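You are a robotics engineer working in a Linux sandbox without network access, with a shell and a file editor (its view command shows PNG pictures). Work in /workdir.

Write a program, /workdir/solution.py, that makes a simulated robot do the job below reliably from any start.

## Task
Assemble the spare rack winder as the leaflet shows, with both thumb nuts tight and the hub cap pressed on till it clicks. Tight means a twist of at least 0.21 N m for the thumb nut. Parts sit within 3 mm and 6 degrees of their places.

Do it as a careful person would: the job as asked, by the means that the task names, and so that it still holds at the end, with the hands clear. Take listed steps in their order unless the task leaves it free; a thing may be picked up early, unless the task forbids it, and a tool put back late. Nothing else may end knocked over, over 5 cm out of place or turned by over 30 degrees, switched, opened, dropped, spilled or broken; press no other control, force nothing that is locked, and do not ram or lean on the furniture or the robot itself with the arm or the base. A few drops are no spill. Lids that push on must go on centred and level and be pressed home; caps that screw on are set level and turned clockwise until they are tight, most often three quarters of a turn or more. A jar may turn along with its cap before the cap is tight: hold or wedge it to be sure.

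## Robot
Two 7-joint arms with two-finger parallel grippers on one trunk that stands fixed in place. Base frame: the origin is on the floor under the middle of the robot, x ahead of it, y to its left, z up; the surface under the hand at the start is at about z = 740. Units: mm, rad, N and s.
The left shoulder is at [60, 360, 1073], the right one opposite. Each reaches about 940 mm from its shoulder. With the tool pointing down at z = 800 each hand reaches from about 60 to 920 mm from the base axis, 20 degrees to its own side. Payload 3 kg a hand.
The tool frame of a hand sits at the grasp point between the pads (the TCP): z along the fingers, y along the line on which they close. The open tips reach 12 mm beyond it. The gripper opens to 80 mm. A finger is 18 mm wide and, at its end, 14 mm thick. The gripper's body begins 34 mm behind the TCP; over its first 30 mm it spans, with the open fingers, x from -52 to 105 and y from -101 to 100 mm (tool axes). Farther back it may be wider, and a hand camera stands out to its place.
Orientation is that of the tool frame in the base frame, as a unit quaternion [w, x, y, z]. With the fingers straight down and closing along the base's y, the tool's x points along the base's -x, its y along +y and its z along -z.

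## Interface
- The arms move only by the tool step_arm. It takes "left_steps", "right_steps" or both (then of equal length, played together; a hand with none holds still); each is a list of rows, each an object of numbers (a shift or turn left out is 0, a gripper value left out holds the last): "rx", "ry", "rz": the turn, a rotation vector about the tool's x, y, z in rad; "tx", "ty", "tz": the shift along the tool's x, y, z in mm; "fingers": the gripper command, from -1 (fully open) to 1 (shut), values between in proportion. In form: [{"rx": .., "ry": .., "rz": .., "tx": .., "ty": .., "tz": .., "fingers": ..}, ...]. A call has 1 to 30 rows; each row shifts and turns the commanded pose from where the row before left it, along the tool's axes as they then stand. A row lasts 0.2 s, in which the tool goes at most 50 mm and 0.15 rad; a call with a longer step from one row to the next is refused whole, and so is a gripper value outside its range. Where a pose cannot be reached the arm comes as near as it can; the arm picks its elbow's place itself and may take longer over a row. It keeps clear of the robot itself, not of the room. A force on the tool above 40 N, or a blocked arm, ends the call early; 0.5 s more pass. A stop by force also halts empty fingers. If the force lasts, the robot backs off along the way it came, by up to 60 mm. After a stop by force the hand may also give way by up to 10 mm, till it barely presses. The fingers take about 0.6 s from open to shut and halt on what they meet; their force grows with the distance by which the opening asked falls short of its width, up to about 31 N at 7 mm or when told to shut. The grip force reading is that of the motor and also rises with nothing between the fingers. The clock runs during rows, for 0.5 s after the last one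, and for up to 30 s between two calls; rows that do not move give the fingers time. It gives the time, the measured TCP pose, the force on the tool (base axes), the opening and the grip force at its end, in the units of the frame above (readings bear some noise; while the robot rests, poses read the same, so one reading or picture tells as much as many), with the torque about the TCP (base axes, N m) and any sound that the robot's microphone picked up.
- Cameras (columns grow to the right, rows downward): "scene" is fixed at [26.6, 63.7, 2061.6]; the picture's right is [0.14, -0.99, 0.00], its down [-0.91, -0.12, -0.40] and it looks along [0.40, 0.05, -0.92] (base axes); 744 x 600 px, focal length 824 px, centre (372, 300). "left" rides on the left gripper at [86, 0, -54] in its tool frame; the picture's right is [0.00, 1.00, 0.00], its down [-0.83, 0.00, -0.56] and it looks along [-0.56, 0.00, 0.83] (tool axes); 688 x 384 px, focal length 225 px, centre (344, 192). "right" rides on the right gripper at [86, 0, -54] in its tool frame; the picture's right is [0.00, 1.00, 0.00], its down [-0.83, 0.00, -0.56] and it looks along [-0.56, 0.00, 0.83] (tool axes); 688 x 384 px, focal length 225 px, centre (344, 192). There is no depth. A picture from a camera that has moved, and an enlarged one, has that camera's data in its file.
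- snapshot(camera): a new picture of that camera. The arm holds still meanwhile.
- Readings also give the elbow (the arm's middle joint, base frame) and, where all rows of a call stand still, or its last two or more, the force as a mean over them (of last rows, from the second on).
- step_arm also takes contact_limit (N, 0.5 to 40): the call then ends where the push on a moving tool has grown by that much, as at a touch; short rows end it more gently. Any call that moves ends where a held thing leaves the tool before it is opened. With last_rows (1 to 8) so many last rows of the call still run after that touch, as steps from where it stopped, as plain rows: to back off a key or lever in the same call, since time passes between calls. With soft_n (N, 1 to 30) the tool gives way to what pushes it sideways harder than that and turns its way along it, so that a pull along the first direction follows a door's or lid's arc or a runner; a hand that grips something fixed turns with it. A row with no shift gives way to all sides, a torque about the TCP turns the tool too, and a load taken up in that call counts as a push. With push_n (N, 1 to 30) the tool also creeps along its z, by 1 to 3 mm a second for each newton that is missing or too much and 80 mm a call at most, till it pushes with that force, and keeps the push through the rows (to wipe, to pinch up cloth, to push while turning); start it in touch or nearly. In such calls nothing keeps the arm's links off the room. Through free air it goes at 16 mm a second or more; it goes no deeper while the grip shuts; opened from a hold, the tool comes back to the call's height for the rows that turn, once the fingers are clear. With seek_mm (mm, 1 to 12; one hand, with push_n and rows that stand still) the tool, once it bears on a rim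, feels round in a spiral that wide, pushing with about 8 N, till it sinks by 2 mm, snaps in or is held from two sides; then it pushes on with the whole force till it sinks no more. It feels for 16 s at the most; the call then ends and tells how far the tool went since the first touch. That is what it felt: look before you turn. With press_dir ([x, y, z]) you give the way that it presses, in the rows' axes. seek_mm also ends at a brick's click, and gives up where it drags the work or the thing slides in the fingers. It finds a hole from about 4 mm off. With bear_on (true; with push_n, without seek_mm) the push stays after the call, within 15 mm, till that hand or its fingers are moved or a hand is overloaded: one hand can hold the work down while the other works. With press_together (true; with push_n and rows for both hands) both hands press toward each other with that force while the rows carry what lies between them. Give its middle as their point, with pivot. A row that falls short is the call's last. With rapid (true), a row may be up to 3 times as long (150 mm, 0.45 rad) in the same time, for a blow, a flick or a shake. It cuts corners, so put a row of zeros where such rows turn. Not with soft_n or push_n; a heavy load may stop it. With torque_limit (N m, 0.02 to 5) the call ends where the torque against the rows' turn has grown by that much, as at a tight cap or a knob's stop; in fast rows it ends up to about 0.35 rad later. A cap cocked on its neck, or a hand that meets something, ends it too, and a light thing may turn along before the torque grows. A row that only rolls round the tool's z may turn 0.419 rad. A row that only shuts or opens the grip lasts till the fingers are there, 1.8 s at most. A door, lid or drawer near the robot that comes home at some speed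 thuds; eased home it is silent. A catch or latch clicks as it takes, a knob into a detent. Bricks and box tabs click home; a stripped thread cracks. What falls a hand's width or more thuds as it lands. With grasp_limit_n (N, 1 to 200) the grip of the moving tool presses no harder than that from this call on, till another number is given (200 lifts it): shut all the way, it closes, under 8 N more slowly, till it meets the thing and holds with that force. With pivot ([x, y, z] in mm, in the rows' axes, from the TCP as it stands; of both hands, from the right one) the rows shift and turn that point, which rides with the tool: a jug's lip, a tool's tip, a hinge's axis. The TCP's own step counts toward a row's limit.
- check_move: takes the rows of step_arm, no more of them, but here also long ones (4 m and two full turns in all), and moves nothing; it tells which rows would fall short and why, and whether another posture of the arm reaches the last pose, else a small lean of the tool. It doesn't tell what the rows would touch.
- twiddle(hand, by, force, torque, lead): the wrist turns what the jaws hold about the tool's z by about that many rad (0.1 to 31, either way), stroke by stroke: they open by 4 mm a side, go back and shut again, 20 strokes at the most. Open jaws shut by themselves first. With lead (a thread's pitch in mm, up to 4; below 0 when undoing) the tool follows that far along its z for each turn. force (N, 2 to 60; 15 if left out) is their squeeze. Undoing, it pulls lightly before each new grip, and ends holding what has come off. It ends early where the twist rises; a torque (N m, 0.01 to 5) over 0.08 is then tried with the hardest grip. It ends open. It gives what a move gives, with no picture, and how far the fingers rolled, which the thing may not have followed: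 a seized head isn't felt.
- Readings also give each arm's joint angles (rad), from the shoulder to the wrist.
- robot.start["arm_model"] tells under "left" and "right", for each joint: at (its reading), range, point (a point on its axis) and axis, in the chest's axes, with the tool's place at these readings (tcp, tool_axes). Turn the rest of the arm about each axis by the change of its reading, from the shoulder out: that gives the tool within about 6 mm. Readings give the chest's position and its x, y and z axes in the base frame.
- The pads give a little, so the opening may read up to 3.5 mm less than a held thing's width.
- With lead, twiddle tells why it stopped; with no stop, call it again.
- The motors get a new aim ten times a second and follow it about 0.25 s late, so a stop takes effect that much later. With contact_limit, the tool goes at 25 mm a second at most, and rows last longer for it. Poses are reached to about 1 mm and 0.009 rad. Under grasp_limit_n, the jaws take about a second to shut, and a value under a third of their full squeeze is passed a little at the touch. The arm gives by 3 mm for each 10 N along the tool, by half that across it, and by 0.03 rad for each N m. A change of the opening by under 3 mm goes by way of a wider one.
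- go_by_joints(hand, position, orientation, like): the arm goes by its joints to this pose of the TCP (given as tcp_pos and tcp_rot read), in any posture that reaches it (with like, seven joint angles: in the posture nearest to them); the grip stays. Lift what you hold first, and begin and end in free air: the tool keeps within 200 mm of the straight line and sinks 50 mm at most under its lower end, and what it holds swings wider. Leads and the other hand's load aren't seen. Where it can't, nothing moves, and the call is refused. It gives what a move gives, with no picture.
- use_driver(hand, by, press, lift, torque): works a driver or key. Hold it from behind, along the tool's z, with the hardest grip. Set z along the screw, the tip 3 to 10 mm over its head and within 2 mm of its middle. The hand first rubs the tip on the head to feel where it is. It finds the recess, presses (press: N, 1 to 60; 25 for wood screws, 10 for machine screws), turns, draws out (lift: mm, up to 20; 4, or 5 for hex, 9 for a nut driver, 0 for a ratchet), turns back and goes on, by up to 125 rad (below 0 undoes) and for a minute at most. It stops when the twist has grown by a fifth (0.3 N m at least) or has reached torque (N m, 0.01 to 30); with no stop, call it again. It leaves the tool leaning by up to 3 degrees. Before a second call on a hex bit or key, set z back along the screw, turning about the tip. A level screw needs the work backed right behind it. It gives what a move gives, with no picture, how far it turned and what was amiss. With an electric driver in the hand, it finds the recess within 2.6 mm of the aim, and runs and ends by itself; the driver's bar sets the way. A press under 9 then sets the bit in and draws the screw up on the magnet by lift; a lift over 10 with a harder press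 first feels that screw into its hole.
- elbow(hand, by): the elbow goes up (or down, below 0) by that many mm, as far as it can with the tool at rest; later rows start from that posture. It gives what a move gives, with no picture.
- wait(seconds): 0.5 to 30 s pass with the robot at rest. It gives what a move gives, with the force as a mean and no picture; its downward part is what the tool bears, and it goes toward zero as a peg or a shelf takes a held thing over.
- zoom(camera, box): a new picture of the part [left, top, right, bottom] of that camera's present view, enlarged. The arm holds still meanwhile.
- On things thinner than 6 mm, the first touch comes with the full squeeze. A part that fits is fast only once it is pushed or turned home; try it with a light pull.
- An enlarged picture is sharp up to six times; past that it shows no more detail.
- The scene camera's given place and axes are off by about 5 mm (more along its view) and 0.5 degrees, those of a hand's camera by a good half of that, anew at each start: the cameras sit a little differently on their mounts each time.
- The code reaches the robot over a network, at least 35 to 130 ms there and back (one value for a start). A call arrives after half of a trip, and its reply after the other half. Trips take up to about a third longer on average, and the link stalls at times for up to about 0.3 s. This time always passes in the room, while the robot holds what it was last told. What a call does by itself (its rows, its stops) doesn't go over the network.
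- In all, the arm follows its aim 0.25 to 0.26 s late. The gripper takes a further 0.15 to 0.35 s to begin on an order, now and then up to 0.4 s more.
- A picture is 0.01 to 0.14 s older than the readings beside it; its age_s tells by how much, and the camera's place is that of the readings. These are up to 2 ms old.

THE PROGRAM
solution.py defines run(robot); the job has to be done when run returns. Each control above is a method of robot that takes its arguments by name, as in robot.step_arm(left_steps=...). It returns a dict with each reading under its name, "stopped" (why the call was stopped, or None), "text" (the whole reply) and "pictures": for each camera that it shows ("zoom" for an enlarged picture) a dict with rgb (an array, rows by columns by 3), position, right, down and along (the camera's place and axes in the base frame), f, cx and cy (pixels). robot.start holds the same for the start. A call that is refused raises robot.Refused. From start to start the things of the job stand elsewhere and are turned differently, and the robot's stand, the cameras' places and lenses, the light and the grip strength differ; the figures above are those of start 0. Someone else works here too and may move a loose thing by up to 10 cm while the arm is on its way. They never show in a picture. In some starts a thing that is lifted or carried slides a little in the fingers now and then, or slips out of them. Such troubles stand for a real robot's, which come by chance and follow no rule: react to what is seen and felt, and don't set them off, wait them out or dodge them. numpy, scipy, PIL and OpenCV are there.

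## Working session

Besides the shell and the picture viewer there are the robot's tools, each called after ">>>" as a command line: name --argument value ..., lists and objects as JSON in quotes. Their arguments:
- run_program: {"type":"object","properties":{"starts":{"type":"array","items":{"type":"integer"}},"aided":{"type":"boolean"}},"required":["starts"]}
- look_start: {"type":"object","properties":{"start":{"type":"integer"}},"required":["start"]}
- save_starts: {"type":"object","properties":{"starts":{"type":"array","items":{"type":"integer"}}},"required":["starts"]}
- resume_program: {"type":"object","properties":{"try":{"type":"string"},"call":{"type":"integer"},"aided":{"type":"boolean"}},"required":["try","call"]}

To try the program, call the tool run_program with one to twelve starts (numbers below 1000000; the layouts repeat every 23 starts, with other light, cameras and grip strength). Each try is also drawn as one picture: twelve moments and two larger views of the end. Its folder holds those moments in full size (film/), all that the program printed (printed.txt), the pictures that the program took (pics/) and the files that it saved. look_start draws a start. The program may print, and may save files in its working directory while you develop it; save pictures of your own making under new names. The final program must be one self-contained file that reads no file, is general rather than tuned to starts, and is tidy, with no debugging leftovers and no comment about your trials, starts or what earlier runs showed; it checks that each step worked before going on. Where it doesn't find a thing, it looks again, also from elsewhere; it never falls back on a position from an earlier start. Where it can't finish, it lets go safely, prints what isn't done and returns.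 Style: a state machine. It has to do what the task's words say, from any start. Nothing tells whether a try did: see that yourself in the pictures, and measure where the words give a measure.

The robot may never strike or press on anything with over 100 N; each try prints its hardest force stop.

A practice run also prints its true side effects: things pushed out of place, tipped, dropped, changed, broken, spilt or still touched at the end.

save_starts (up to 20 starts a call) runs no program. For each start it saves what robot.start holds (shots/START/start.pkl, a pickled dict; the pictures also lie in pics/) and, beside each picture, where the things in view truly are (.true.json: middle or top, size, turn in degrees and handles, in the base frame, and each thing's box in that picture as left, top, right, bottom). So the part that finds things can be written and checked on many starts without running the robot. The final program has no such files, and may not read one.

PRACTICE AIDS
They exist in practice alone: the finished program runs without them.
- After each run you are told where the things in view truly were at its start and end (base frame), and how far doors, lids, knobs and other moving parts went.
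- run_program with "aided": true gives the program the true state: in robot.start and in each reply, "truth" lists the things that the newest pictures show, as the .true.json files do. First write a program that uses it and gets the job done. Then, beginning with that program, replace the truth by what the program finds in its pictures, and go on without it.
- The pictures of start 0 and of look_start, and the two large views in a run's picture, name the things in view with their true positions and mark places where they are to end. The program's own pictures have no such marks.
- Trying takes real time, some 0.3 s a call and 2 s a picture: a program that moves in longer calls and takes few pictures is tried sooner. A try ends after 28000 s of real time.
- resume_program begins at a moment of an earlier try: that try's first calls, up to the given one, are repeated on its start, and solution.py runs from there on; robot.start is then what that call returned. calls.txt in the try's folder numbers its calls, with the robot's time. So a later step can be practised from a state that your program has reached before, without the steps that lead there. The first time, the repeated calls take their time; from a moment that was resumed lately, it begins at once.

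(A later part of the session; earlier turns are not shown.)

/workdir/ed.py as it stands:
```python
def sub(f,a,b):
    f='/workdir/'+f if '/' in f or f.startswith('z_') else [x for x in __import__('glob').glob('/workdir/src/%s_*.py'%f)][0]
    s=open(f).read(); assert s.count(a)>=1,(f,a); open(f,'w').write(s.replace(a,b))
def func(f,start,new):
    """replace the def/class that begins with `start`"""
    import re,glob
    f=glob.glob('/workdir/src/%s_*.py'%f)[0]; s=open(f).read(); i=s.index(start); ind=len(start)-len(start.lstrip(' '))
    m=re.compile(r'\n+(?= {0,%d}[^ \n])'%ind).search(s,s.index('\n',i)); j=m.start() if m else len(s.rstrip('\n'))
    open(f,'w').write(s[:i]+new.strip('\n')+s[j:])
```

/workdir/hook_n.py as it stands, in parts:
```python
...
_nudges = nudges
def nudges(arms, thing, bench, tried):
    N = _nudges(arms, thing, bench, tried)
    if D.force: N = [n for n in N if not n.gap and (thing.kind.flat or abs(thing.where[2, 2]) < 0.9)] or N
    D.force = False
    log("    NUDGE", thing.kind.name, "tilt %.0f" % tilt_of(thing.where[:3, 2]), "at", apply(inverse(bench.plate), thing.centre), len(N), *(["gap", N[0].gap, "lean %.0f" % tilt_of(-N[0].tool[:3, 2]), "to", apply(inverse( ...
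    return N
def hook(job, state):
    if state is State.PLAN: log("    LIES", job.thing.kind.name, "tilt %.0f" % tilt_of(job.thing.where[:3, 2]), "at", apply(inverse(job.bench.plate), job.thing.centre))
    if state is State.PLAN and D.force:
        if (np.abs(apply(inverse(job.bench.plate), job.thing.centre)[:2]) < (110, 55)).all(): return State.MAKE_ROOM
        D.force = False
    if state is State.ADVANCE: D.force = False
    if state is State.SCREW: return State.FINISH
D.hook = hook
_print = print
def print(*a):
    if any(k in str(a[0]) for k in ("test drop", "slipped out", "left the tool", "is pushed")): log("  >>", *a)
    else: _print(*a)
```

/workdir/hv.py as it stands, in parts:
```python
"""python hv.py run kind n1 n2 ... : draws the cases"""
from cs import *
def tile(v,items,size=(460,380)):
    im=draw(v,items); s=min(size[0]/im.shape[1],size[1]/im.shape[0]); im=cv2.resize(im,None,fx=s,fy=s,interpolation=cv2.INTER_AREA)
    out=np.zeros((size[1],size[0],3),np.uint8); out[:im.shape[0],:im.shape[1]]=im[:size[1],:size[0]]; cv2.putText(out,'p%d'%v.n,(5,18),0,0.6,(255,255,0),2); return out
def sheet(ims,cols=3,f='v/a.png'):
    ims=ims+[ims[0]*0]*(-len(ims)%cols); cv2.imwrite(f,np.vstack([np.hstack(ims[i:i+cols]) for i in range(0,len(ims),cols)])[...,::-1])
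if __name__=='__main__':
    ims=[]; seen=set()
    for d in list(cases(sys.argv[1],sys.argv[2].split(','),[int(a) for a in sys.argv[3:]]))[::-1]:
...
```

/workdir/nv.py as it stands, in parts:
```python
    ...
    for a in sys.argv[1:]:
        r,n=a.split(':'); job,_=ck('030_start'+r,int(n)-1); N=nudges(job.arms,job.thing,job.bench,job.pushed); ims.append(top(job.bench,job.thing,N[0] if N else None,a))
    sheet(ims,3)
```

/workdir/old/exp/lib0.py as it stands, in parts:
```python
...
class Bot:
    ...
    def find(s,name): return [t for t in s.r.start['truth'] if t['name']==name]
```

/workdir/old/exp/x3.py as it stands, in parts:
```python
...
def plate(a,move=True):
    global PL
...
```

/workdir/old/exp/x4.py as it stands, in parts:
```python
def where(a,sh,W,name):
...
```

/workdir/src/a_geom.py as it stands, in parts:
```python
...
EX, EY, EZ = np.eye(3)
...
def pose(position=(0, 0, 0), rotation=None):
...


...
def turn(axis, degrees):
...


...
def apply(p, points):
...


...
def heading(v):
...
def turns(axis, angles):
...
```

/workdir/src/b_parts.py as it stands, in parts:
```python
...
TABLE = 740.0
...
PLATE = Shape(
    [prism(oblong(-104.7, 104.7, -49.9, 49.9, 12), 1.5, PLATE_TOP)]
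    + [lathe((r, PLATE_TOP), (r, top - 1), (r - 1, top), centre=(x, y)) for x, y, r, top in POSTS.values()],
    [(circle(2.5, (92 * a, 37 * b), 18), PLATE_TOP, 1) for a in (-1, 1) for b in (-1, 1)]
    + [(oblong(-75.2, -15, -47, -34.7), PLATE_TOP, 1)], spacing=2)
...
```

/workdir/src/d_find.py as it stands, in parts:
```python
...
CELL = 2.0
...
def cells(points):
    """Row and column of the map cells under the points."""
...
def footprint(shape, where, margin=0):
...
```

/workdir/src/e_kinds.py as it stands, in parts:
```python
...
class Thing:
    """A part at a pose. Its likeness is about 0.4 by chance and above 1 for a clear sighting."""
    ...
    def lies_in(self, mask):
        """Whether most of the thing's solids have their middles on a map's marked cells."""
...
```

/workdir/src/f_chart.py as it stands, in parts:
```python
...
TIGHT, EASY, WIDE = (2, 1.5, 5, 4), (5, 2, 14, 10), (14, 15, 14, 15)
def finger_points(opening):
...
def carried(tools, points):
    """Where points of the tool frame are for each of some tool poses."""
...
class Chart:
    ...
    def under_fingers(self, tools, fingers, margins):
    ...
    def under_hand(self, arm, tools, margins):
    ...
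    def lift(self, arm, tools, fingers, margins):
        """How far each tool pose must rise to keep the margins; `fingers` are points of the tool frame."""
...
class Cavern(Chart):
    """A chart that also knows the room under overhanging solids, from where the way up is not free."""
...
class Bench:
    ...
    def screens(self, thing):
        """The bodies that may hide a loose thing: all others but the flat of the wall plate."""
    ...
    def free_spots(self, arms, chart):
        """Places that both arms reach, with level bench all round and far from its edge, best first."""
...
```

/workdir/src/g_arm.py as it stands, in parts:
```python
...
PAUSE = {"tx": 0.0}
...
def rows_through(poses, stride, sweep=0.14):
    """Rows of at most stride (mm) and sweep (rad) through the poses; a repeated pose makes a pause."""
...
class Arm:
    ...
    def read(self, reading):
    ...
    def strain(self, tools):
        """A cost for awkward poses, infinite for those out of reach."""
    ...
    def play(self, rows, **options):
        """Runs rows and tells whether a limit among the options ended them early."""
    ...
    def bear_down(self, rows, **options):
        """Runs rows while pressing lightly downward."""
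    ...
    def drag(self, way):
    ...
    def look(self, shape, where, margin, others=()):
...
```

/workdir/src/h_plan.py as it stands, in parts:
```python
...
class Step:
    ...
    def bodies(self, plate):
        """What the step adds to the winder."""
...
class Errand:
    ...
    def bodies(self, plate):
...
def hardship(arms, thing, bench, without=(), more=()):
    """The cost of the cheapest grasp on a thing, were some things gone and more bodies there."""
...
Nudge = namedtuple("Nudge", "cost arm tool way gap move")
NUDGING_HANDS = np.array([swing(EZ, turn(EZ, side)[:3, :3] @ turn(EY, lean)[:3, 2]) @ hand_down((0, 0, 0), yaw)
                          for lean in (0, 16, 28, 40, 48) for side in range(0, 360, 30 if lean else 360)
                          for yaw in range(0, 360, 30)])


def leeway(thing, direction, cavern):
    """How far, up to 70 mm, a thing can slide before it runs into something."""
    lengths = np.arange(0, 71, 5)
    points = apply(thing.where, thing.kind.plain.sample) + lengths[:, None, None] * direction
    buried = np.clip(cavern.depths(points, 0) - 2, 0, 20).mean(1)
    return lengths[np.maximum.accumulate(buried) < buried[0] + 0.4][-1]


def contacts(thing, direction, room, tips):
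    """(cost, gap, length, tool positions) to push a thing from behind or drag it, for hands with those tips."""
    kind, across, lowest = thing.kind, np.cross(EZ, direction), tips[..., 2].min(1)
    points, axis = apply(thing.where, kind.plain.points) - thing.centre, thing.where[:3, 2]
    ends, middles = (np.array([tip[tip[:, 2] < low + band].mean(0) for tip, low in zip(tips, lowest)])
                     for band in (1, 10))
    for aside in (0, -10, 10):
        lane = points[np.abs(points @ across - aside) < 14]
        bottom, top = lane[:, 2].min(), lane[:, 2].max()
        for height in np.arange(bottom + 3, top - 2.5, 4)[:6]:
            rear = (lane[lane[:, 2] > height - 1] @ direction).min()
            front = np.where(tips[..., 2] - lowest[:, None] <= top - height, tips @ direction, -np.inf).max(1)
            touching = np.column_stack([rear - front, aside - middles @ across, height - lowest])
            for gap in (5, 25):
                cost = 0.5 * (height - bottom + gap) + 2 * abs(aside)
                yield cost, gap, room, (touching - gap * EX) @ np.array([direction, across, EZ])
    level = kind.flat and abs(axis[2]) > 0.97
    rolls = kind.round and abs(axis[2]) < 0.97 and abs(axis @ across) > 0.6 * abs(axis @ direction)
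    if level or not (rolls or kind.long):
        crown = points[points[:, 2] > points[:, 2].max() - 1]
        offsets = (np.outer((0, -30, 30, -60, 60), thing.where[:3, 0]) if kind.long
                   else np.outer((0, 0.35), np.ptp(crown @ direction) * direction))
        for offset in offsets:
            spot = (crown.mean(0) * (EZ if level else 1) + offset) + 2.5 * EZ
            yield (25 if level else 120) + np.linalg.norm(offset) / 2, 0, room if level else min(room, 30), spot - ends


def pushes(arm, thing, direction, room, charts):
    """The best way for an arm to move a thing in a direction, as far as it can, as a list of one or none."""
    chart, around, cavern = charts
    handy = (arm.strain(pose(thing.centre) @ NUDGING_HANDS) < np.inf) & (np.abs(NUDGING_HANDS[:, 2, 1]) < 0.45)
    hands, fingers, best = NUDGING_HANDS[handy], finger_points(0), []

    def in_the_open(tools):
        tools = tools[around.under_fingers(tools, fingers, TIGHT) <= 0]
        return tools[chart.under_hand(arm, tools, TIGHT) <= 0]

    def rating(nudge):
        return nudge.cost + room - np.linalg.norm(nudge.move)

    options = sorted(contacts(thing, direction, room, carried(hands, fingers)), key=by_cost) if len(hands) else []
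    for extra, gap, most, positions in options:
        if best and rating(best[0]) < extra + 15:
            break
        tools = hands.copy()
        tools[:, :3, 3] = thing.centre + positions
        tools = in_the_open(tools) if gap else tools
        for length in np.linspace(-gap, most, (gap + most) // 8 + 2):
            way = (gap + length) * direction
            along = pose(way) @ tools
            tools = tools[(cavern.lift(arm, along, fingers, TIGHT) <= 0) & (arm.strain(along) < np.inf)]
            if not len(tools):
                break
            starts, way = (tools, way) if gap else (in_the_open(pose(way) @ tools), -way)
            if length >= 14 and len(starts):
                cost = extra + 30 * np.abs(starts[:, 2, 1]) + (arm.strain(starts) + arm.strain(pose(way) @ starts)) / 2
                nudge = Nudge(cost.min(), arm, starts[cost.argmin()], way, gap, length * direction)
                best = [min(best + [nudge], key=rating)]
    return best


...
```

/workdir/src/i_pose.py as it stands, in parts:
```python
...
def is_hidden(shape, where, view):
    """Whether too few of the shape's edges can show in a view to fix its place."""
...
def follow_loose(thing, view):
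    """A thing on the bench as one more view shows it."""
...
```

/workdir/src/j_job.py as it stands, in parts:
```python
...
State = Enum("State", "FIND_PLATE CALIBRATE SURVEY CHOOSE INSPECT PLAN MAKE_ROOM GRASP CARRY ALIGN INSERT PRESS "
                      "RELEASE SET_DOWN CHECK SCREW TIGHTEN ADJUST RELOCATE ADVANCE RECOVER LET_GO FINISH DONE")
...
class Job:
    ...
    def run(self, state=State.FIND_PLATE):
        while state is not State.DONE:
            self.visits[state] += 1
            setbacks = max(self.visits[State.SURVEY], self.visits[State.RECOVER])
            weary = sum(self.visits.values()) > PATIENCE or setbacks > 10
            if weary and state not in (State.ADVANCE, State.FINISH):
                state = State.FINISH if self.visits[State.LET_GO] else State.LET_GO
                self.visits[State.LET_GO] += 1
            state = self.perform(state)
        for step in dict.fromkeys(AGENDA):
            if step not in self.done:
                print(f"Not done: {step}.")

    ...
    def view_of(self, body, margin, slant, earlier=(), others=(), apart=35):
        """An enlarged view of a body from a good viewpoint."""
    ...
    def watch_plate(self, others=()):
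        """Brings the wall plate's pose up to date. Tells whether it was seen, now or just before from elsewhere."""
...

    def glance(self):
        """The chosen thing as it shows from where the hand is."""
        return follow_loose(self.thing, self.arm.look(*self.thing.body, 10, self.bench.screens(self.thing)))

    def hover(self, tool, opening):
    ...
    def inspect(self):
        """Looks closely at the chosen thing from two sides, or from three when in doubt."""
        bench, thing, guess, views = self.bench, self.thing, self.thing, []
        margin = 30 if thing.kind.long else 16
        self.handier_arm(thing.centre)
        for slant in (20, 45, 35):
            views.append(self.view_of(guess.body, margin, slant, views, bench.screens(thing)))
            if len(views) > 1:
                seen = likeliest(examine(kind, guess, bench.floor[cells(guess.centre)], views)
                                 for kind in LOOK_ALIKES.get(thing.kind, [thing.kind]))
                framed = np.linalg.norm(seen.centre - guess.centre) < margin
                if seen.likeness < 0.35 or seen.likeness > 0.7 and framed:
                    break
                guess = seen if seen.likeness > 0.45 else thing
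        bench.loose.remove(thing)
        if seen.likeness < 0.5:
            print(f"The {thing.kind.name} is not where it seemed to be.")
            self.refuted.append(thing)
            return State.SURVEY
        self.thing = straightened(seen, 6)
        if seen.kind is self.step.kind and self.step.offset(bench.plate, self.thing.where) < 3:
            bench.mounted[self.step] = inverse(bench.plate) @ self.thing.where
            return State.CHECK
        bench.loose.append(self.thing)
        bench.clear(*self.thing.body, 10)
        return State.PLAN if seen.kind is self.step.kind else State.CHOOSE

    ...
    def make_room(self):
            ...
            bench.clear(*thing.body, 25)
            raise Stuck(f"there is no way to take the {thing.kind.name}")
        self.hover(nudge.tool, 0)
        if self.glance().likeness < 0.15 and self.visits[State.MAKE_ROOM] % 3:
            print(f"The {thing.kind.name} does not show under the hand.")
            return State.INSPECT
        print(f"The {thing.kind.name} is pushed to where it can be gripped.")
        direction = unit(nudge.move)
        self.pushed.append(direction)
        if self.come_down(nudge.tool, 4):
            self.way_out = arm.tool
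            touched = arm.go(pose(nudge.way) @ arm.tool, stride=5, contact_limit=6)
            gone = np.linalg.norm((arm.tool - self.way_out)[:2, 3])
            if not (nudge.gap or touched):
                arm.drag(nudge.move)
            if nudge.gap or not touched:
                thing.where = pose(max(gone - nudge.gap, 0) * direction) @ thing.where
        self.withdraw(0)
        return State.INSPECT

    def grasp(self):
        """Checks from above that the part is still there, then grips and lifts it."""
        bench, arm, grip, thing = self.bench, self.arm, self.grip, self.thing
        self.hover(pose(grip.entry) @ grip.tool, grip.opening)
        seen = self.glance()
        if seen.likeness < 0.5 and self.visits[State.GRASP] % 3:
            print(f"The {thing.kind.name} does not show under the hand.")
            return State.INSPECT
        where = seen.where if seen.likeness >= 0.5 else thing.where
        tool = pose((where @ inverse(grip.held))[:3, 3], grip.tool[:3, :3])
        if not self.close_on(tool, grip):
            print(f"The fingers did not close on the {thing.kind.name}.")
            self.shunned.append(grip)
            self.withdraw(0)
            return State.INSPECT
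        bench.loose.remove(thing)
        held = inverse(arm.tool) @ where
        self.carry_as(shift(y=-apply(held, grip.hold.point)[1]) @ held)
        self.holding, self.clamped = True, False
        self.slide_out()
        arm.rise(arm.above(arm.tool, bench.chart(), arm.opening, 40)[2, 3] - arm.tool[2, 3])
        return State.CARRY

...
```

View /workdir/v/a.png

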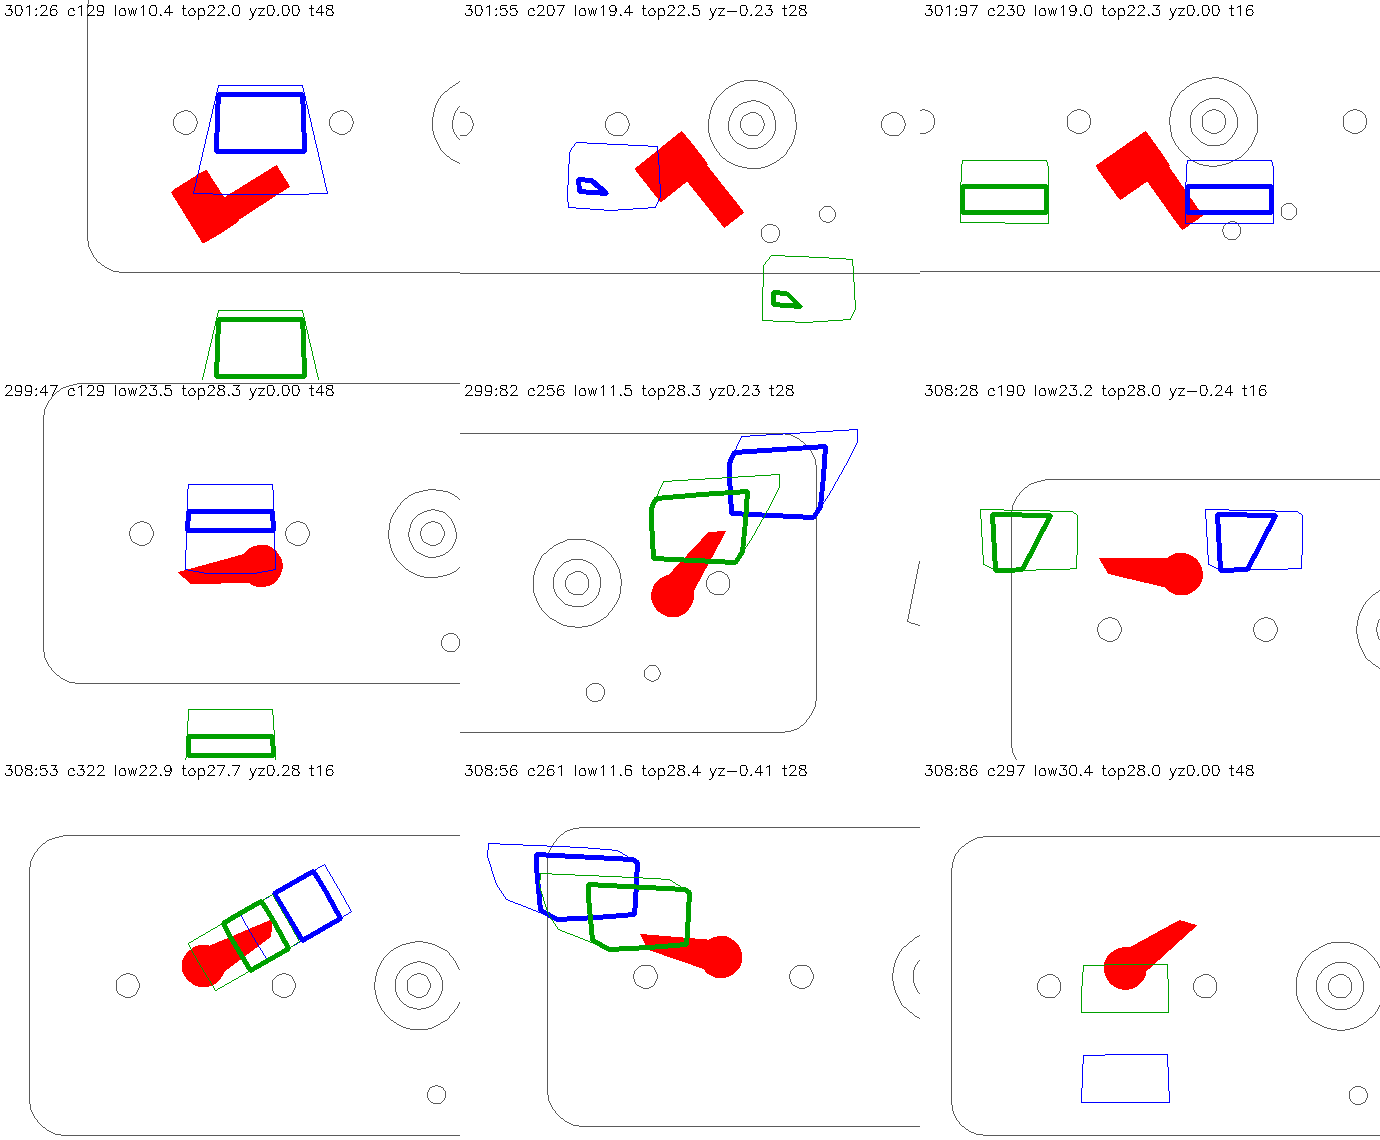

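```bash
cd /workdir && sed -n 56,82p runs/030_start301/log.txt | cut -c1-330; grep -A7 "^47 MAKE" runs/030_start299/log.txt | cut -c1-330; sed -n 1,157p src/g_arm.py | sed -n '/^class Arm/,$p'; sed -n 181,212p src/g_arm.py
```

```text
25 PLAN [pawl on the pin] call 128 t=261 real 320
    LIES pawl tilt 89 at [-57.  -22.7  12.8]
26 MAKE_ROOM [pawl on the pin] call 128 t=261 real 327
    NUDGE pawl tilt 89 at [-57.  -22.7  12.8] 24 gap 5 lean 48 to [-56.9 -92.7  12.8]
    loose p133 [0. 0.] L0.00
  >> The pawl does not show under the hand.
27 INSPECT [pawl on the pin] call 133 t=301 real 412
    examine p137 pawl [581.7  31.  755.9] t92 y-58.1 off 0.9 L1.23 2.0s
28 PLAN [pawl on the pin] call 137 t=309 real 423
    LIES pawl tilt 92 at [-57.2 -22.4  13.6]
29 MAKE_ROOM [pawl on the pin] call 137 t=309 real 425
    NUDGE pawl tilt 92 at [-57.2 -22.4  13.6] 22 gap 5 lean 48 to [-57.1 -92.4  13.6]
    loose p140 [0. 0.] L0.01
  >> The pawl does not show under the hand.
30 INSPECT [pawl on the pin] call 140 t=338 real 471
    examine p144 pawl [581.6  30.7 755.9] t92 y-58.2 off 0.3 L1.23 1.3s
31 PLAN [pawl on the pin] call 144 t=345 real 480
    LIES pawl tilt 92 at [-56.9 -22.6  13.6]
32 MAKE_ROOM [pawl on the pin] call 144 t=345 real 482
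    NUDGE pawl tilt 92 at [-56.9 -22.6  13.6] 24 gap 5 lean 48 to [-56.8 -92.6  13.6]
    loose p147 [0. 0.] L0.00
  >> The pawl is pushed to where it can be gripped.
    settle 1 [-0.6 -0.4 -0.3] 0.6
    stop: stopped in row 7 (left hand): the force on the tool changed by as much as was asked; the commanded pose now li [590.8  18.3 765.8] [0.2 0.6 0.1]
33 INSPECT [pawl on the pin] call 153 t=387 real 539
    examine p157 pawl [573.2  35.2 755.9] t92 y-73.1 off 10.7 L1.24 2.0s
34 PLAN [pawl on the pin] call 157 t=394 real 553
47 MAKE_ROOM [pawl on the pin] call 236 t=538 real 826
    NUDGE pawl tilt 0 at [-42.4 -12.3  18.4] 20 gap 5 lean 48 to [-42.3 -82.3  18.4]
    loose p240 [0. 0.] L0.00
  >> The pawl does not show under the hand.
48 INSPECT [pawl on the pin] call 240 t=564 real 870
    examine p244 pawl [607.1 101.8 748.3] t[-0.2  0.3] y58.3 off 7.2 L1.26 2.0s
49 PLAN [pawl on the pin] call 244 t=572 real 881
    LIES pawl tilt 0 at [-40.9  -5.3  18.2]
class Arm:
    """One arm and its camera. `load` has the points of what it carries, in the tool frame."""

    def __init__(self, link, name):
        self.link, self.name = link, name
        self.side = 1 if name == "left" else -1
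        self.shoulder = np.array([60.0, 360 * self.side, 1073])
        self.rest = hand_down((380, 520 * self.side, 1020))
        self.posture = self.read("joint angles").tolist()
        self.camera = Camera(link, name, self.tool)
        self.load = np.zeros((0, 3))

    def read(self, reading):
        return np.array(self.link.now[f"{self.name}_{reading}"], float)

    @property
    def tool(self):
        return pose(self.read("tcp_pos"), Rotation.from_quat(np.roll(self.read("tcp_rot"), -1)).as_matrix())

    @property
    def opening(self):
        return float(self.read("opening"))

    # Reach, for any array of tool poses

    def wrist_offset(self, tools):
        """The point on the tool's axis beside the wrist, and the direction from there to the wrist."""
        z = tools[..., :3, 2]
        root = tools[..., :3, 3] - 215 * z
        back = unit((self.shoulder - root) * (1, 1, 0))
        return root, back - (z - EZ) * (dot(z, back) / (1 - z[..., 2] + 1e-9))[..., None]

    def wrist(self, tools):
        root, back = self.wrist_offset(tools)
        return root + 88 * back

    def stretch(self, tools):
        return np.linalg.norm(self.wrist(tools) - self.shoulder, axis=-1)

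    def twist(self, tools):
        """About how far the last joint is from the middle of its range."""
        back = self.wrist_offset(tools)[1]
        return wrap(np.degrees(np.arctan2(dot(back, tools[..., :3, 1]), dot(back, tools[..., :3, 0]))) + 45 * self.side)

    def strain(self, tools):
        """A cost for awkward poses, infinite for those out of reach."""
        stretch, twist, tilt = self.stretch(tools), np.abs(self.twist(tools)), tilt_of(-tools[..., :3, 2])
        cost = 0.4 * np.maximum(np.abs(stretch - 510) - 160, 0) + 0.25 * np.maximum(twist - 100, 0) + 0.15 * tilt
        return np.where((stretch > 708) | (stretch < 220) | (twist > 150) | (tilt > 65), np.inf, cost)

    def can_follow(self, poses):
        """Asks the robot whether it can go through the poses from where it is."""
        keep = np.unique(np.linspace(0, len(poses) - 1, 30).round().astype(int))
        rows = rows_through([self.tool] + [poses[k] for k in keep], np.inf, np.inf)
        try:
            return "every row is in reach" in self.link.call("check_move", **{f"{self.name}_steps": rows})
        except Trouble:
            return False

    # Paths

    def blend(self, start, goal, stride, sweep):
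        """Poses on a straight line between two poses that keep the last joint within its range."""
        twists = self.twist(np.array([start, goal]))
        spin = np.abs(twists[1] - twists[0]) + 2 * angle_between(start[:3, 2], goal[:3, 2])
        count = int(max(np.linalg.norm((goal - start)[:3, 3]) / stride, np.radians(spin) / sweep)) + 2
        poses = []
        for between, twist in zip(np.linspace(start, goal, count), np.linspace(*twists, count)):
            tilted = pose(between[:3, 3]) @ swing(-EZ, unit(between[:3, 2])) @ hand_down((0, 0, 0))
            poses.append(tilted @ turn(EZ, self.twist(tilted) - twist))
        return np.array(poses)

    def outline(self, *openings):
        return np.vstack([self.load] + [finger_points(opening) for opening in openings])

    def above(self, tool, chart, opening, least=0.0):
        """The pose straight over a tool pose from which the hand and its load may travel."""
        return raised(tool, max(least, chart.lift(self, tool, self.outline(opening), WIDE)))

    def route(self, start, goal, chart, opening):
        """The poses of a level way high over everything between two poses."""
        points = self.outline(self.opening, (self.opening + opening) / 2, opening)
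        fine = self.blend(start, goal, 20, 0.1)
        low = TABLE + 70 - carried(fine, points)[..., 2].min(-1)
        cruise = (fine[:, 2, 3] + np.maximum(chart.lift(self, fine, points, WIDE), low)).max()
        poses = self.blend(start, goal, 40, 0.125)
        poses[:, 2, 3] = np.linspace(max(start[2, 3], cruise), max(goal[2, 3], cruise), len(poses))
        return list(poses)

    # Motion

    def play(self, rows, **options):
        """Runs rows and tells whether a limit among the options ended them early."""
        for first in range(0, len(rows), 30):
            reply = self.link.call("step_arm", **{f"{self.name}_steps": rows[first:first + 30]}, **options)
            if reply["stopped"]:
                if not options:
                    raise Trouble(f"the {self.name} arm was stopped: {reply['stopped']}")
                return True
        return False

        if self.is_off(goal):
            raise Stuck(f"the {self.name} arm fell short")

    def is_off(self, goal):
        return np.linalg.norm((goal - self.tool)[:3, 3]) > 8 or turn_between(goal, self.tool) > 4

    def settle(self, goal):
        """Closes in on a near pose. The arm answers to whole millimetres and half degrees."""
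        for _ in range(4):
            tool = self.tool
            error, askew = (goal - tool)[:3, 3], turn_between(goal, tool) > 0.6
            error[np.abs(error) < (0.62, 0.62, 1.2)] = 0
            if not (askew or error.any()):
                return
            self.go(pose(tool[:3, 3] + error.round(), (goal if askew else tool)[:3, :3]))
        if self.is_off(goal):
            raise Stuck(f"the {self.name} arm fell short")

    def grip(self, opening):
        self.play([fingers_row(opening)])

    def bear_down(self, rows, **options):
        """Runs rows while pressing lightly downward."""
        self.play([PAUSE] * 3 + rows, push_n=6, press_dir=(-EZ @ self.tool[:3, :3]).round(4).tolist(), **options)

    def seek(self):
        """Feels round for the post with the held part bearing on its tip."""
        self.bear_down([], seek_mm=4)

    def drag(self, way):
        self.bear_down([PAUSE] * 3 + rows_through([self.tool, pose(way) @ self.tool], 4))
```

```bash
cd /workdir; for f in runs/02[0-9]_*/printed.txt; do n=$(grep -c "slipped out" $f); [ $n -gt 0 ] && ! grep -q "test drop\|TESTDROP" $f $(dirname $f)/log.txt 2>/dev/null && echo "$(dirname $f | cut -c6-) $(grep "slipped out" $f | sed 's/The //; s/ has.*//' | tr '\n' ',')"; done; python - <<'EOF'
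import re,glob
import numpy as np
for f in sorted(glob.glob('/workdir/runs/02[1268]_*/log.txt')):
    L=open(f).read().split('\n'); st=''; out=[]
    for l in L:
        m=re.match(r'(\d+) (\w+) \[(\w+ ?\w*)',l)
        if m: st=m.group(2)[:3]+':'+m.group(3)
        m=re.match(r'\s+held p\d+ d \[(.*?)\] r \[(.*?)\]',l)
        if m:
            d=np.array(m.group(1).split(),float); r=np.array(m.group(2).split(),float)
            if np.linalg.norm(d)>3 and 'crank' not in st and 'cover' not in st: out.append('%s %s r%.0f'%(st,d.round().astype(int).tolist(),np.linalg.norm(r)))
    if out: print(f[14:26],sum('slipped out' in l for l in L),'; '.join(out)[:330])
EOF
```

```text
020_start1 crank handle,
020_start14 small gear,spacer sleeve,
020_start6 pawl,
021_start12 wire drum,
021_start13 pawl,wire drum,
021_start15 thumb nut,
021_start6 thumb nut,thumb nut,thumb nut,thumb nut,
022_start116 ratchet wheel,ratchet wheel,ratchet wheel,crank handle,crank handle,hub cap,
022_start118 cover plate,
022_start128 pawl,wire drum,wire drum,small gear,
022_start130 wire drum,large gear,crank handle,crank handle,
022_start133 small gear,
024_start8 cover plate,cover plate,cover plate,
025_start13 cover plate,thumb nut,
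025_start8 thumb nut,
025_start9 hub cap,
026_start234 wire drum,
026_start239 crank handle,
026_start241 wire drum,small gear,
026_start252 pawl,wire drum,
027_start283 crank handle,crank handle,
027_start286 small gear,
027_start290 thumb nut,thumb nut,crank handle,
027_start297 pawl,
028_start306 wire drum,thumb nut,
029_start303 pawl,small gear,thumb nut,crank handle,
029_start313 pawl,
029_start317 ratchet wheel,small gear,thumb nut,
029_start329 pawl,pawl,
022_start116 6 SET:hub cap [-3, 0, 2] r8
026_start234 1 CAR:hub cap [3, 0, -2] r2
026_start239 1 CAR:thumb nut [5, 0, 0] r1
026_start249 0 ALI:pawl on [-2, 0, 3] r2; ALI:wire drum [-1, 0, 4] r2
028_start302 0 ALI:ratchet wheel [0, 0, 4] r29
028_start312 0 ALI:pawl on [3, 0, -1] r72; CAR:small gear [-2, 0, 2] r1
028_start318 0 CAR:hub cap [3, 0, -2] r1
```

```bash
cd /workdir && mkdir -p old/src_030 && cp src/* old/src_030/ && cat ed.py && grep -n "def is_hidden" -A8 src/i_pose.py && grep -n "def follow_loose" -A12 src/i_pose.py && grep -n "self.centre\|self.sample\|self.points" src/a_geom.py && cat > e31.py <<'EOF'
from ed import *
func('h','def contacts(','''def shoves(thing, direction, tips):
    """(cost, gap, tool positions) to push a thing from behind, for hands with those tips.

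    The fingers aim at the middle of what stands above their ends, and rather meet it with an edge than a corner.
    """
    axes = np.array([direction, np.cross(EZ, direction), EZ])
    points = (apply(thing.where, thing.kind.plain.points) - thing.centre) @ axes.T
    ahead, across, up = np.moveaxis(tips @ axes.T, -1, 0)
    bottom, top, lowest = points[:, 2].min(), points[:, 2].max(), up.min(1)
    for height in np.arange(bottom + 3, top - 3.5, 3)[:7]:
        exposed, over = points[points[:, 2] > height - 1], up - lowest[:, None]
        edge = np.where(over <= min(top - height - 3, 8), across, np.nan)
        left, right = np.nanmax(edge, 1), np.nanmin(edge, 1)
        front = np.where(over <= top - height, ahead, -np.inf).max(1)
        for aside, gap in itertools.product((0, -6, 6), (5, 25)):
            middle = exposed[:, 1].mean() + aside
            apart = np.abs(exposed[:, 1] - middle)
            rear = exposed[apart < apart.min() + 14, 0].min()
            cost = 0.5 * (height - bottom + gap) + 2 * abs(aside) + 15 * (14 + abs(aside) - left + right).clip(0)
            yield cost, gap, np.column_stack([rear - front - gap, middle - (left + right) / 2, height - lowest]) @ axes


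def drags(thing, direction, tips):
    """Likewise, to drag a thing by its top. That works well on a level face, and not at all on what would roll."""
    kind, axis = thing.kind, thing.where[:3, 2]
    points = apply(thing.where, kind.plain.points) - thing.centre
    level = kind.flat and abs(axis[2]) > 0.97
    rolls = kind.round and abs(axis[2]) < 0.97 and abs(axis @ np.cross(EZ, direction)) > 0.6 * abs(axis @ direction)
    if level or not (rolls or kind.long):
        ends = np.array([tip[tip[:, 2] < tip[:, 2].min() + 1].mean(0) for tip in tips])
        crown = points[points[:, 2] > points[:, 2].max() - 1]
        offsets = (np.outer((0, -30, 30, -60, 60), thing.where[:3, 0]) if kind.long
                   else np.outer((0, 0.35), np.ptp(crown @ direction) * direction))
        for offset in offsets:
            spot = (crown.mean(0) * (EZ if level else 1) + offset) + 2.5 * EZ
            yield np.full(len(tips), (25 if level else 150) + np.linalg.norm(offset) / 2), 0, spot - ends
''')
func('h','def pushes(','''def pushes(arm, thing, direction, room, charts):
    """The best way for an arm to move a thing in a direction, as far as it can, as a list of one or none."""
    chart, around, cavern = charts
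    handy = (arm.strain(pose(thing.centre) @ NUDGING_HANDS) < np.inf) & (np.abs(NUDGING_HANDS[:, 2, 1]) < 0.45)
    hands, fingers, best = NUDGING_HANDS[handy], finger_points(0), []

    def barred(tools):
        return (around.under_fingers(tools, fingers, TIGHT) > 0) | (chart.under_hand(arm, tools, TIGHT) > 0)

    def rating(nudge):
        return nudge.cost + room - np.linalg.norm(nudge.move)

    options = [option for find in (shoves, drags) if len(hands)
               for option in find(thing, direction, carried(hands, fingers))]
    for costs, gap, positions in sorted(options, key=lambda option: option[0].min()):
        tools = hands.copy()
        tools[:, :3, 3] = thing.centre + positions
        costs = costs + 30 * np.abs(tools[:, 2, 1]) + arm.strain(tools)
        for length in np.linspace(-gap, room, (gap + room) // 8 + 2):
            hopeful = costs < (rating(best[0]) - 5 if best else 200)
            tools, costs, way = tools[hopeful], costs[hopeful], (gap + length) * direction
            if not len(tools):
                break
            along = pose(way) @ tools
            costs[(cavern.lift(arm, along, fingers, TIGHT) > 0) | (arm.strain(along) == np.inf)] = np.inf
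            starts, way = (tools, way) if gap else (along, -way)
            usable = np.where(length < 14 or barred(starts), np.inf, costs)
            if usable.min() < np.inf:
                nudge = Nudge(usable.min(), arm, starts[usable.argmin()], way, gap, length * direction)
                best = [min(best + [nudge], key=rating)]
    return best
''')
func('h','def nudges(','''def nudges(arms, thing, bench, tried):
    """Ways to push a thing to where it can be taken, or else toward the open, cheapest first.

    `tried` are the places and directions of earlier pushes.
    """
    cavern, found = Cavern(bench.ground, bench.bodies([thing])), []
    charts = bench.chart(), bench.chart(without=[thing]), cavern
    aim = (bench.free_spots(arms, charts[0]) + [bench.plate[:3, 3] - 150 * EX])[0]
    clutter = cv2.GaussianBlur(cavern.grown[14] - TABLE, (0, 0), 30 / CELL)
    for direction in turns(EZ, heading(bench.plate[:3, 0]) + np.arange(0, 360, 30))[:, :3, 0]:
        room = leeway(thing, direction, cavern)
        stale = sum(way @ direction > 0.8 and np.linalg.norm(place - thing.centre) < 8 for place, way in tried)
        for nudge in [nudge for arm in arms if room >= 15 for nudge in pushes(arm, thing, direction, room, charts)]:
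            there = Thing(thing.kind, pose(nudge.move) @ thing.where)
            cost = min(hardship(arms, there, bench, without=[thing]), 200 + 3 * (LONGEST_PUSH - room))
            cost += 3 * clutter[cells(there.centre)] + 0.4 * np.linalg.norm(there.centre - aim) + 80 * stale
            found.append(nudge._replace(cost=nudge.cost + cost))
    return sorted(found, key=by_cost)
''')
sub('h','''    """How far, up to 70 mm, a thing can slide before it runs into something."""
    lengths = np.arange(0, 71, 5)''','''    """How far a thing can slide before it runs into something."""
    lengths = np.arange(0, LONGEST_PUSH + 1, 5)''')
sub('h','''                          for yaw in range(0, 360, 30)])


def leeway''','''                          for yaw in range(0, 360, 30)])
LONGEST_PUSH = 70


def leeway''')
sub('j','self.pushed.append(direction)','self.pushed.append((thing.centre, direction))')
sub('j','arm.drag(nudge.move)','arm.drag(nudge.move, 6 if thing.kind.flat else 3)')
sub('j','setbacks = max(self.visits[State.SURVEY], self.visits[State.RECOVER])','setbacks = max(self.visits[State.SURVEY] - len(self.pushed), self.visits[State.RECOVER])')
sub('j','''            views.append(self.view_of(guess.body, margin, slant, views, bench.screens(thing)))
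''','''            views.append(self.view_of(guess.body, margin, slant, views, bench.screens(thing)))
            if len(views) == 1 and among_posts and not self.watch_plate([thing.body]):
                return State.RELOCATE
''')
sub('j','''        margin = 30 if thing.kind.long else 16
''','''        margin, among_posts = 30 if thing.kind.long else 16, thing.lies_in(footprint(PLATE, bench.plate, 10))
''')
sub('g','''    def bear_down(self, rows, **options):
        """Runs rows while pressing lightly downward."""
        self.play([PAUSE] * 3 + rows, push_n=6, press_dir''','''    def bear_down(self, rows, force, **options):
        """Runs rows while pressing downward."""
        self.play([PAUSE] * 3 + rows, push_n=force, press_dir''')
sub('g','self.bear_down([], seek_mm=4)','self.bear_down([], 6, seek_mm=4)')
sub('g','''    def drag(self, way):
        self.bear_down([PAUSE] * 3 + rows_through([self.tool, pose(way) @ self.tool], 4))''','''    def drag(self, way, force):
        self.bear_down([PAUSE] * 3 + rows_through([self.tool, pose(way) @ self.tool], 4), force)''')
EOF
python e31.py; grep -n "pushed" src/j_job.py; sed -n 355,388p src/j_job.py
```

```text
def sub(f,a,b):
    f='/workdir/'+f if '/' in f or f.startswith('z_') else [x for x in __import__('glob').glob('/workdir/src/%s_*.py'%f)][0]
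    s=open(f).read(); assert s.count(a)>=1,(f,a); open(f,'w').write(s.replace(a,b))
def func(f,start,new):
    """replace the def/class that begins with `start`"""
    import re,glob
    f=glob.glob('/workdir/src/%s_*.py'%f)[0]; s=open(f).read(); i=s.index(start); ind=len(start)-len(start.lstrip(' '))
    m=re.compile(r'\n+(?= {0,%d}[^ \n])'%ind).search(s,s.index('\n',i)); j=m.start() if m else len(s.rstrip('\n'))
    open(f,'w').write(s[:i]+new.strip('\n')+s[j:])
28:def is_hidden(shape, where, view):
29-    """Whether too few of the shape's edges can show in a view to fix its place."""
30-    _, _, normals, weights = trace(shape, where, view)
31-    return np.linalg.eigvalsh(normals.T @ (normals * weights[:, None]))[0] < 5
32-
33-
34-def follow_loose(thing, view):
35-    """A thing on the bench as one more view shows it."""
36-    freedom = FLAT[:, :2] if thing.kind.round else FLAT
34:def follow_loose(thing, view):
35-    """A thing on the bench as one more view shows it."""
36-    freedom = FLAT[:, :2] if thing.kind.round else FLAT
37-    where = fit(thing.kind.plain, thing.where, [view], (3, 2.5, 2, 1.5, 1), freedom)
38-    likeness = judge(thing.kind, where, [view]).likeness
39-    if thing.kind.teeth:
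40-        closely = sharpen(thing.kind, where, [view], freedom=FLAT)
41-        likeness = max(likeness, appraise(thing.kind, closely, [view]).likeness)
42-    return Thing(thing.kind, where, likeness)
43-
44-
45-def follow_held(kind, grasp, view):
46-    """The held part. It may have slid between the pads, turned about their line or rolled about its own."""
178:        self.centre = (self.corners.min(0) + self.corners.max(0)) / 2
179:        self.radius = np.linalg.norm(self.corners - self.centre, axis=1).max()
195:        edge, self.points = edge[keep], points[keep]
200:        self.sample = self.points[::len(self.points) // 150 + 1]
216:        sight = eye - self.points
221:        return index[~self.hides(self.points[index], eye)]
33:        self.shunned, self.refuted, self.pushed = [], [], []
43:            setbacks = max(self.visits[State.SURVEY] - len(self.pushed), self.visits[State.RECOVER])
365:        for nudge in nudges(self.arms, thing, bench, self.pushed)[:8]:
376:        print(f"The {thing.kind.name} is pushed to where it can be gripped.")
378:        self.pushed.append((thing.centre, direction))

    def make_room(self):
        """For a part that can't be gripped: moves a loose neighbour away, or else pushes it with the shut fingers."""
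        bench, thing, chart = self.bench, self.thing, self.bench.chart()
        self.shunned = []
        now = min(hardship(self.arms, thing, bench, [thing]), 200)
        for other in self.movable_near(thing.centre):
            if (hardship(self.arms, thing, bench, [thing, other]) < now - 40
                    and hardship(self.arms, straightened(other, 15), bench, [other]) < 150):
                return self.run_errand(other)
        for nudge in nudges(self.arms, thing, bench, self.pushed)[:8]:
            arm = self.use(nudge.arm)
            if arm.can_follow(self.way(arm.tool, nudge.tool, 0, chart) + [pose(nudge.way) @ nudge.tool]):
                break
        else:
            bench.clear(*thing.body, 25)
            raise Stuck(f"there is no way to take the {thing.kind.name}")
        self.hover(nudge.tool, 0)
        if self.glance().likeness < 0.15 and self.visits[State.MAKE_ROOM] % 3:
            print(f"The {thing.kind.name} does not show under the hand.")
            return State.INSPECT
        print(f"The {thing.kind.name} is pushed to where it can be gripped.")
        direction = unit(nudge.move)
        self.pushed.append((thing.centre, direction))
        if self.come_down(nudge.tool, 4):
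            self.way_out = arm.tool
            touched = arm.go(pose(nudge.way) @ arm.tool, stride=5, contact_limit=6)
            gone = np.linalg.norm((arm.tool - self.way_out)[:2, 3])
            if not (nudge.gap or touched):
                arm.drag(nudge.move, 6 if thing.kind.flat else 3)
            if nudge.gap or not touched:
                thing.where = pose(max(gone - nudge.gap, 0) * direction) @ thing.where
        self.withdraw(0)
        return State.INSPECT
```

```bash
cd /workdir && export OMP_NUM_THREADS=1 && cat > e32.py <<'EOF'
from ed import *
sub('h','''    handy = (arm.strain(pose(thing.centre) @ NUDGING_HANDS) < np.inf) & (np.abs(NUDGING_HANDS[:, 2, 1]) < 0.45)
    hands, fingers, best = NUDGING_HANDS[handy], finger_points(0), []
''','''    hands, fingers, best = turn(EZ, heading(direction)) @ NUDGING_HANDS, finger_points(0), []
    hands = hands[(arm.strain(pose(thing.centre) @ hands) < np.inf) & (np.abs(hands[:, 2, 1]) < 0.45)]
''')
sub('j','''        if self.glance().likeness < 0.15 and self.visits[State.MAKE_ROOM] % 3:
''','''        view = self.glance()
        gone = follow_loose(thing, view).likeness < 0.15 and not is_hidden(*thing.body, view)
        if gone and self.visits[State.MAKE_ROOM] % 3:
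''')
sub('j','''            gone = np.linalg.norm((arm.tool - self.way_out)[:2, 3])''','''            length = np.linalg.norm((arm.tool - self.way_out)[:2, 3])''')
sub('j','max(gone - nudge.gap, 0)','max(length - nudge.gap, 0)')
func('j','    def glance(','''    def glance(self):
        """A view of the chosen thing from where the hand is."""
        return self.arm.look(*self.thing.body, 10, self.bench.screens(self.thing))
''')
sub('j','seen = self.glance()','seen = follow_loose(thing, self.glance())')
EOF
python e32.py; grep -n "glance" src/*; sed -i 's/N=nudges(job.arms,job.thing,job.bench,job.pushed)/t=time.time(); N=nudges(job.arms,job.thing,job.bench,[]); print(a,len(N),"%.0fs"%(time.time()-t),flush=True)/; s/sheet(ims,3)/sheet(ims,3,os.environ.get("F","v\/a.png"))/' nv.py
(F=v/a.png python nv.py 301:26 301:55 299:44 299:47 299:82 299:85 308:28 308:53 308:56 &  F=v/b.png python nv.py 308:86 308:92 308:95 308:101 299:88 299:91 299:96 299:99 308:128; wait)
```

```text
src/j_job.py:126:    def glance(self):
src/j_job.py:373:        view = self.glance()
src/j_job.py:396:        seen = follow_loose(thing, self.glance())
308:86 8 19s
301:26 24 28s
308:92 4 13s
308:95 4 14s
301:55 12 19s
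308:101 9 18s
299:88 10 44s
299:44 20 64s
299:91 0 11s
299:96 4 15s
299:47 18 25s
299:99 2 8s
308:128 0 5s
299:82 2 11s
299:85 4 13s
308:28 15 16s
308:53 12 30s
308:56 8 14s
```

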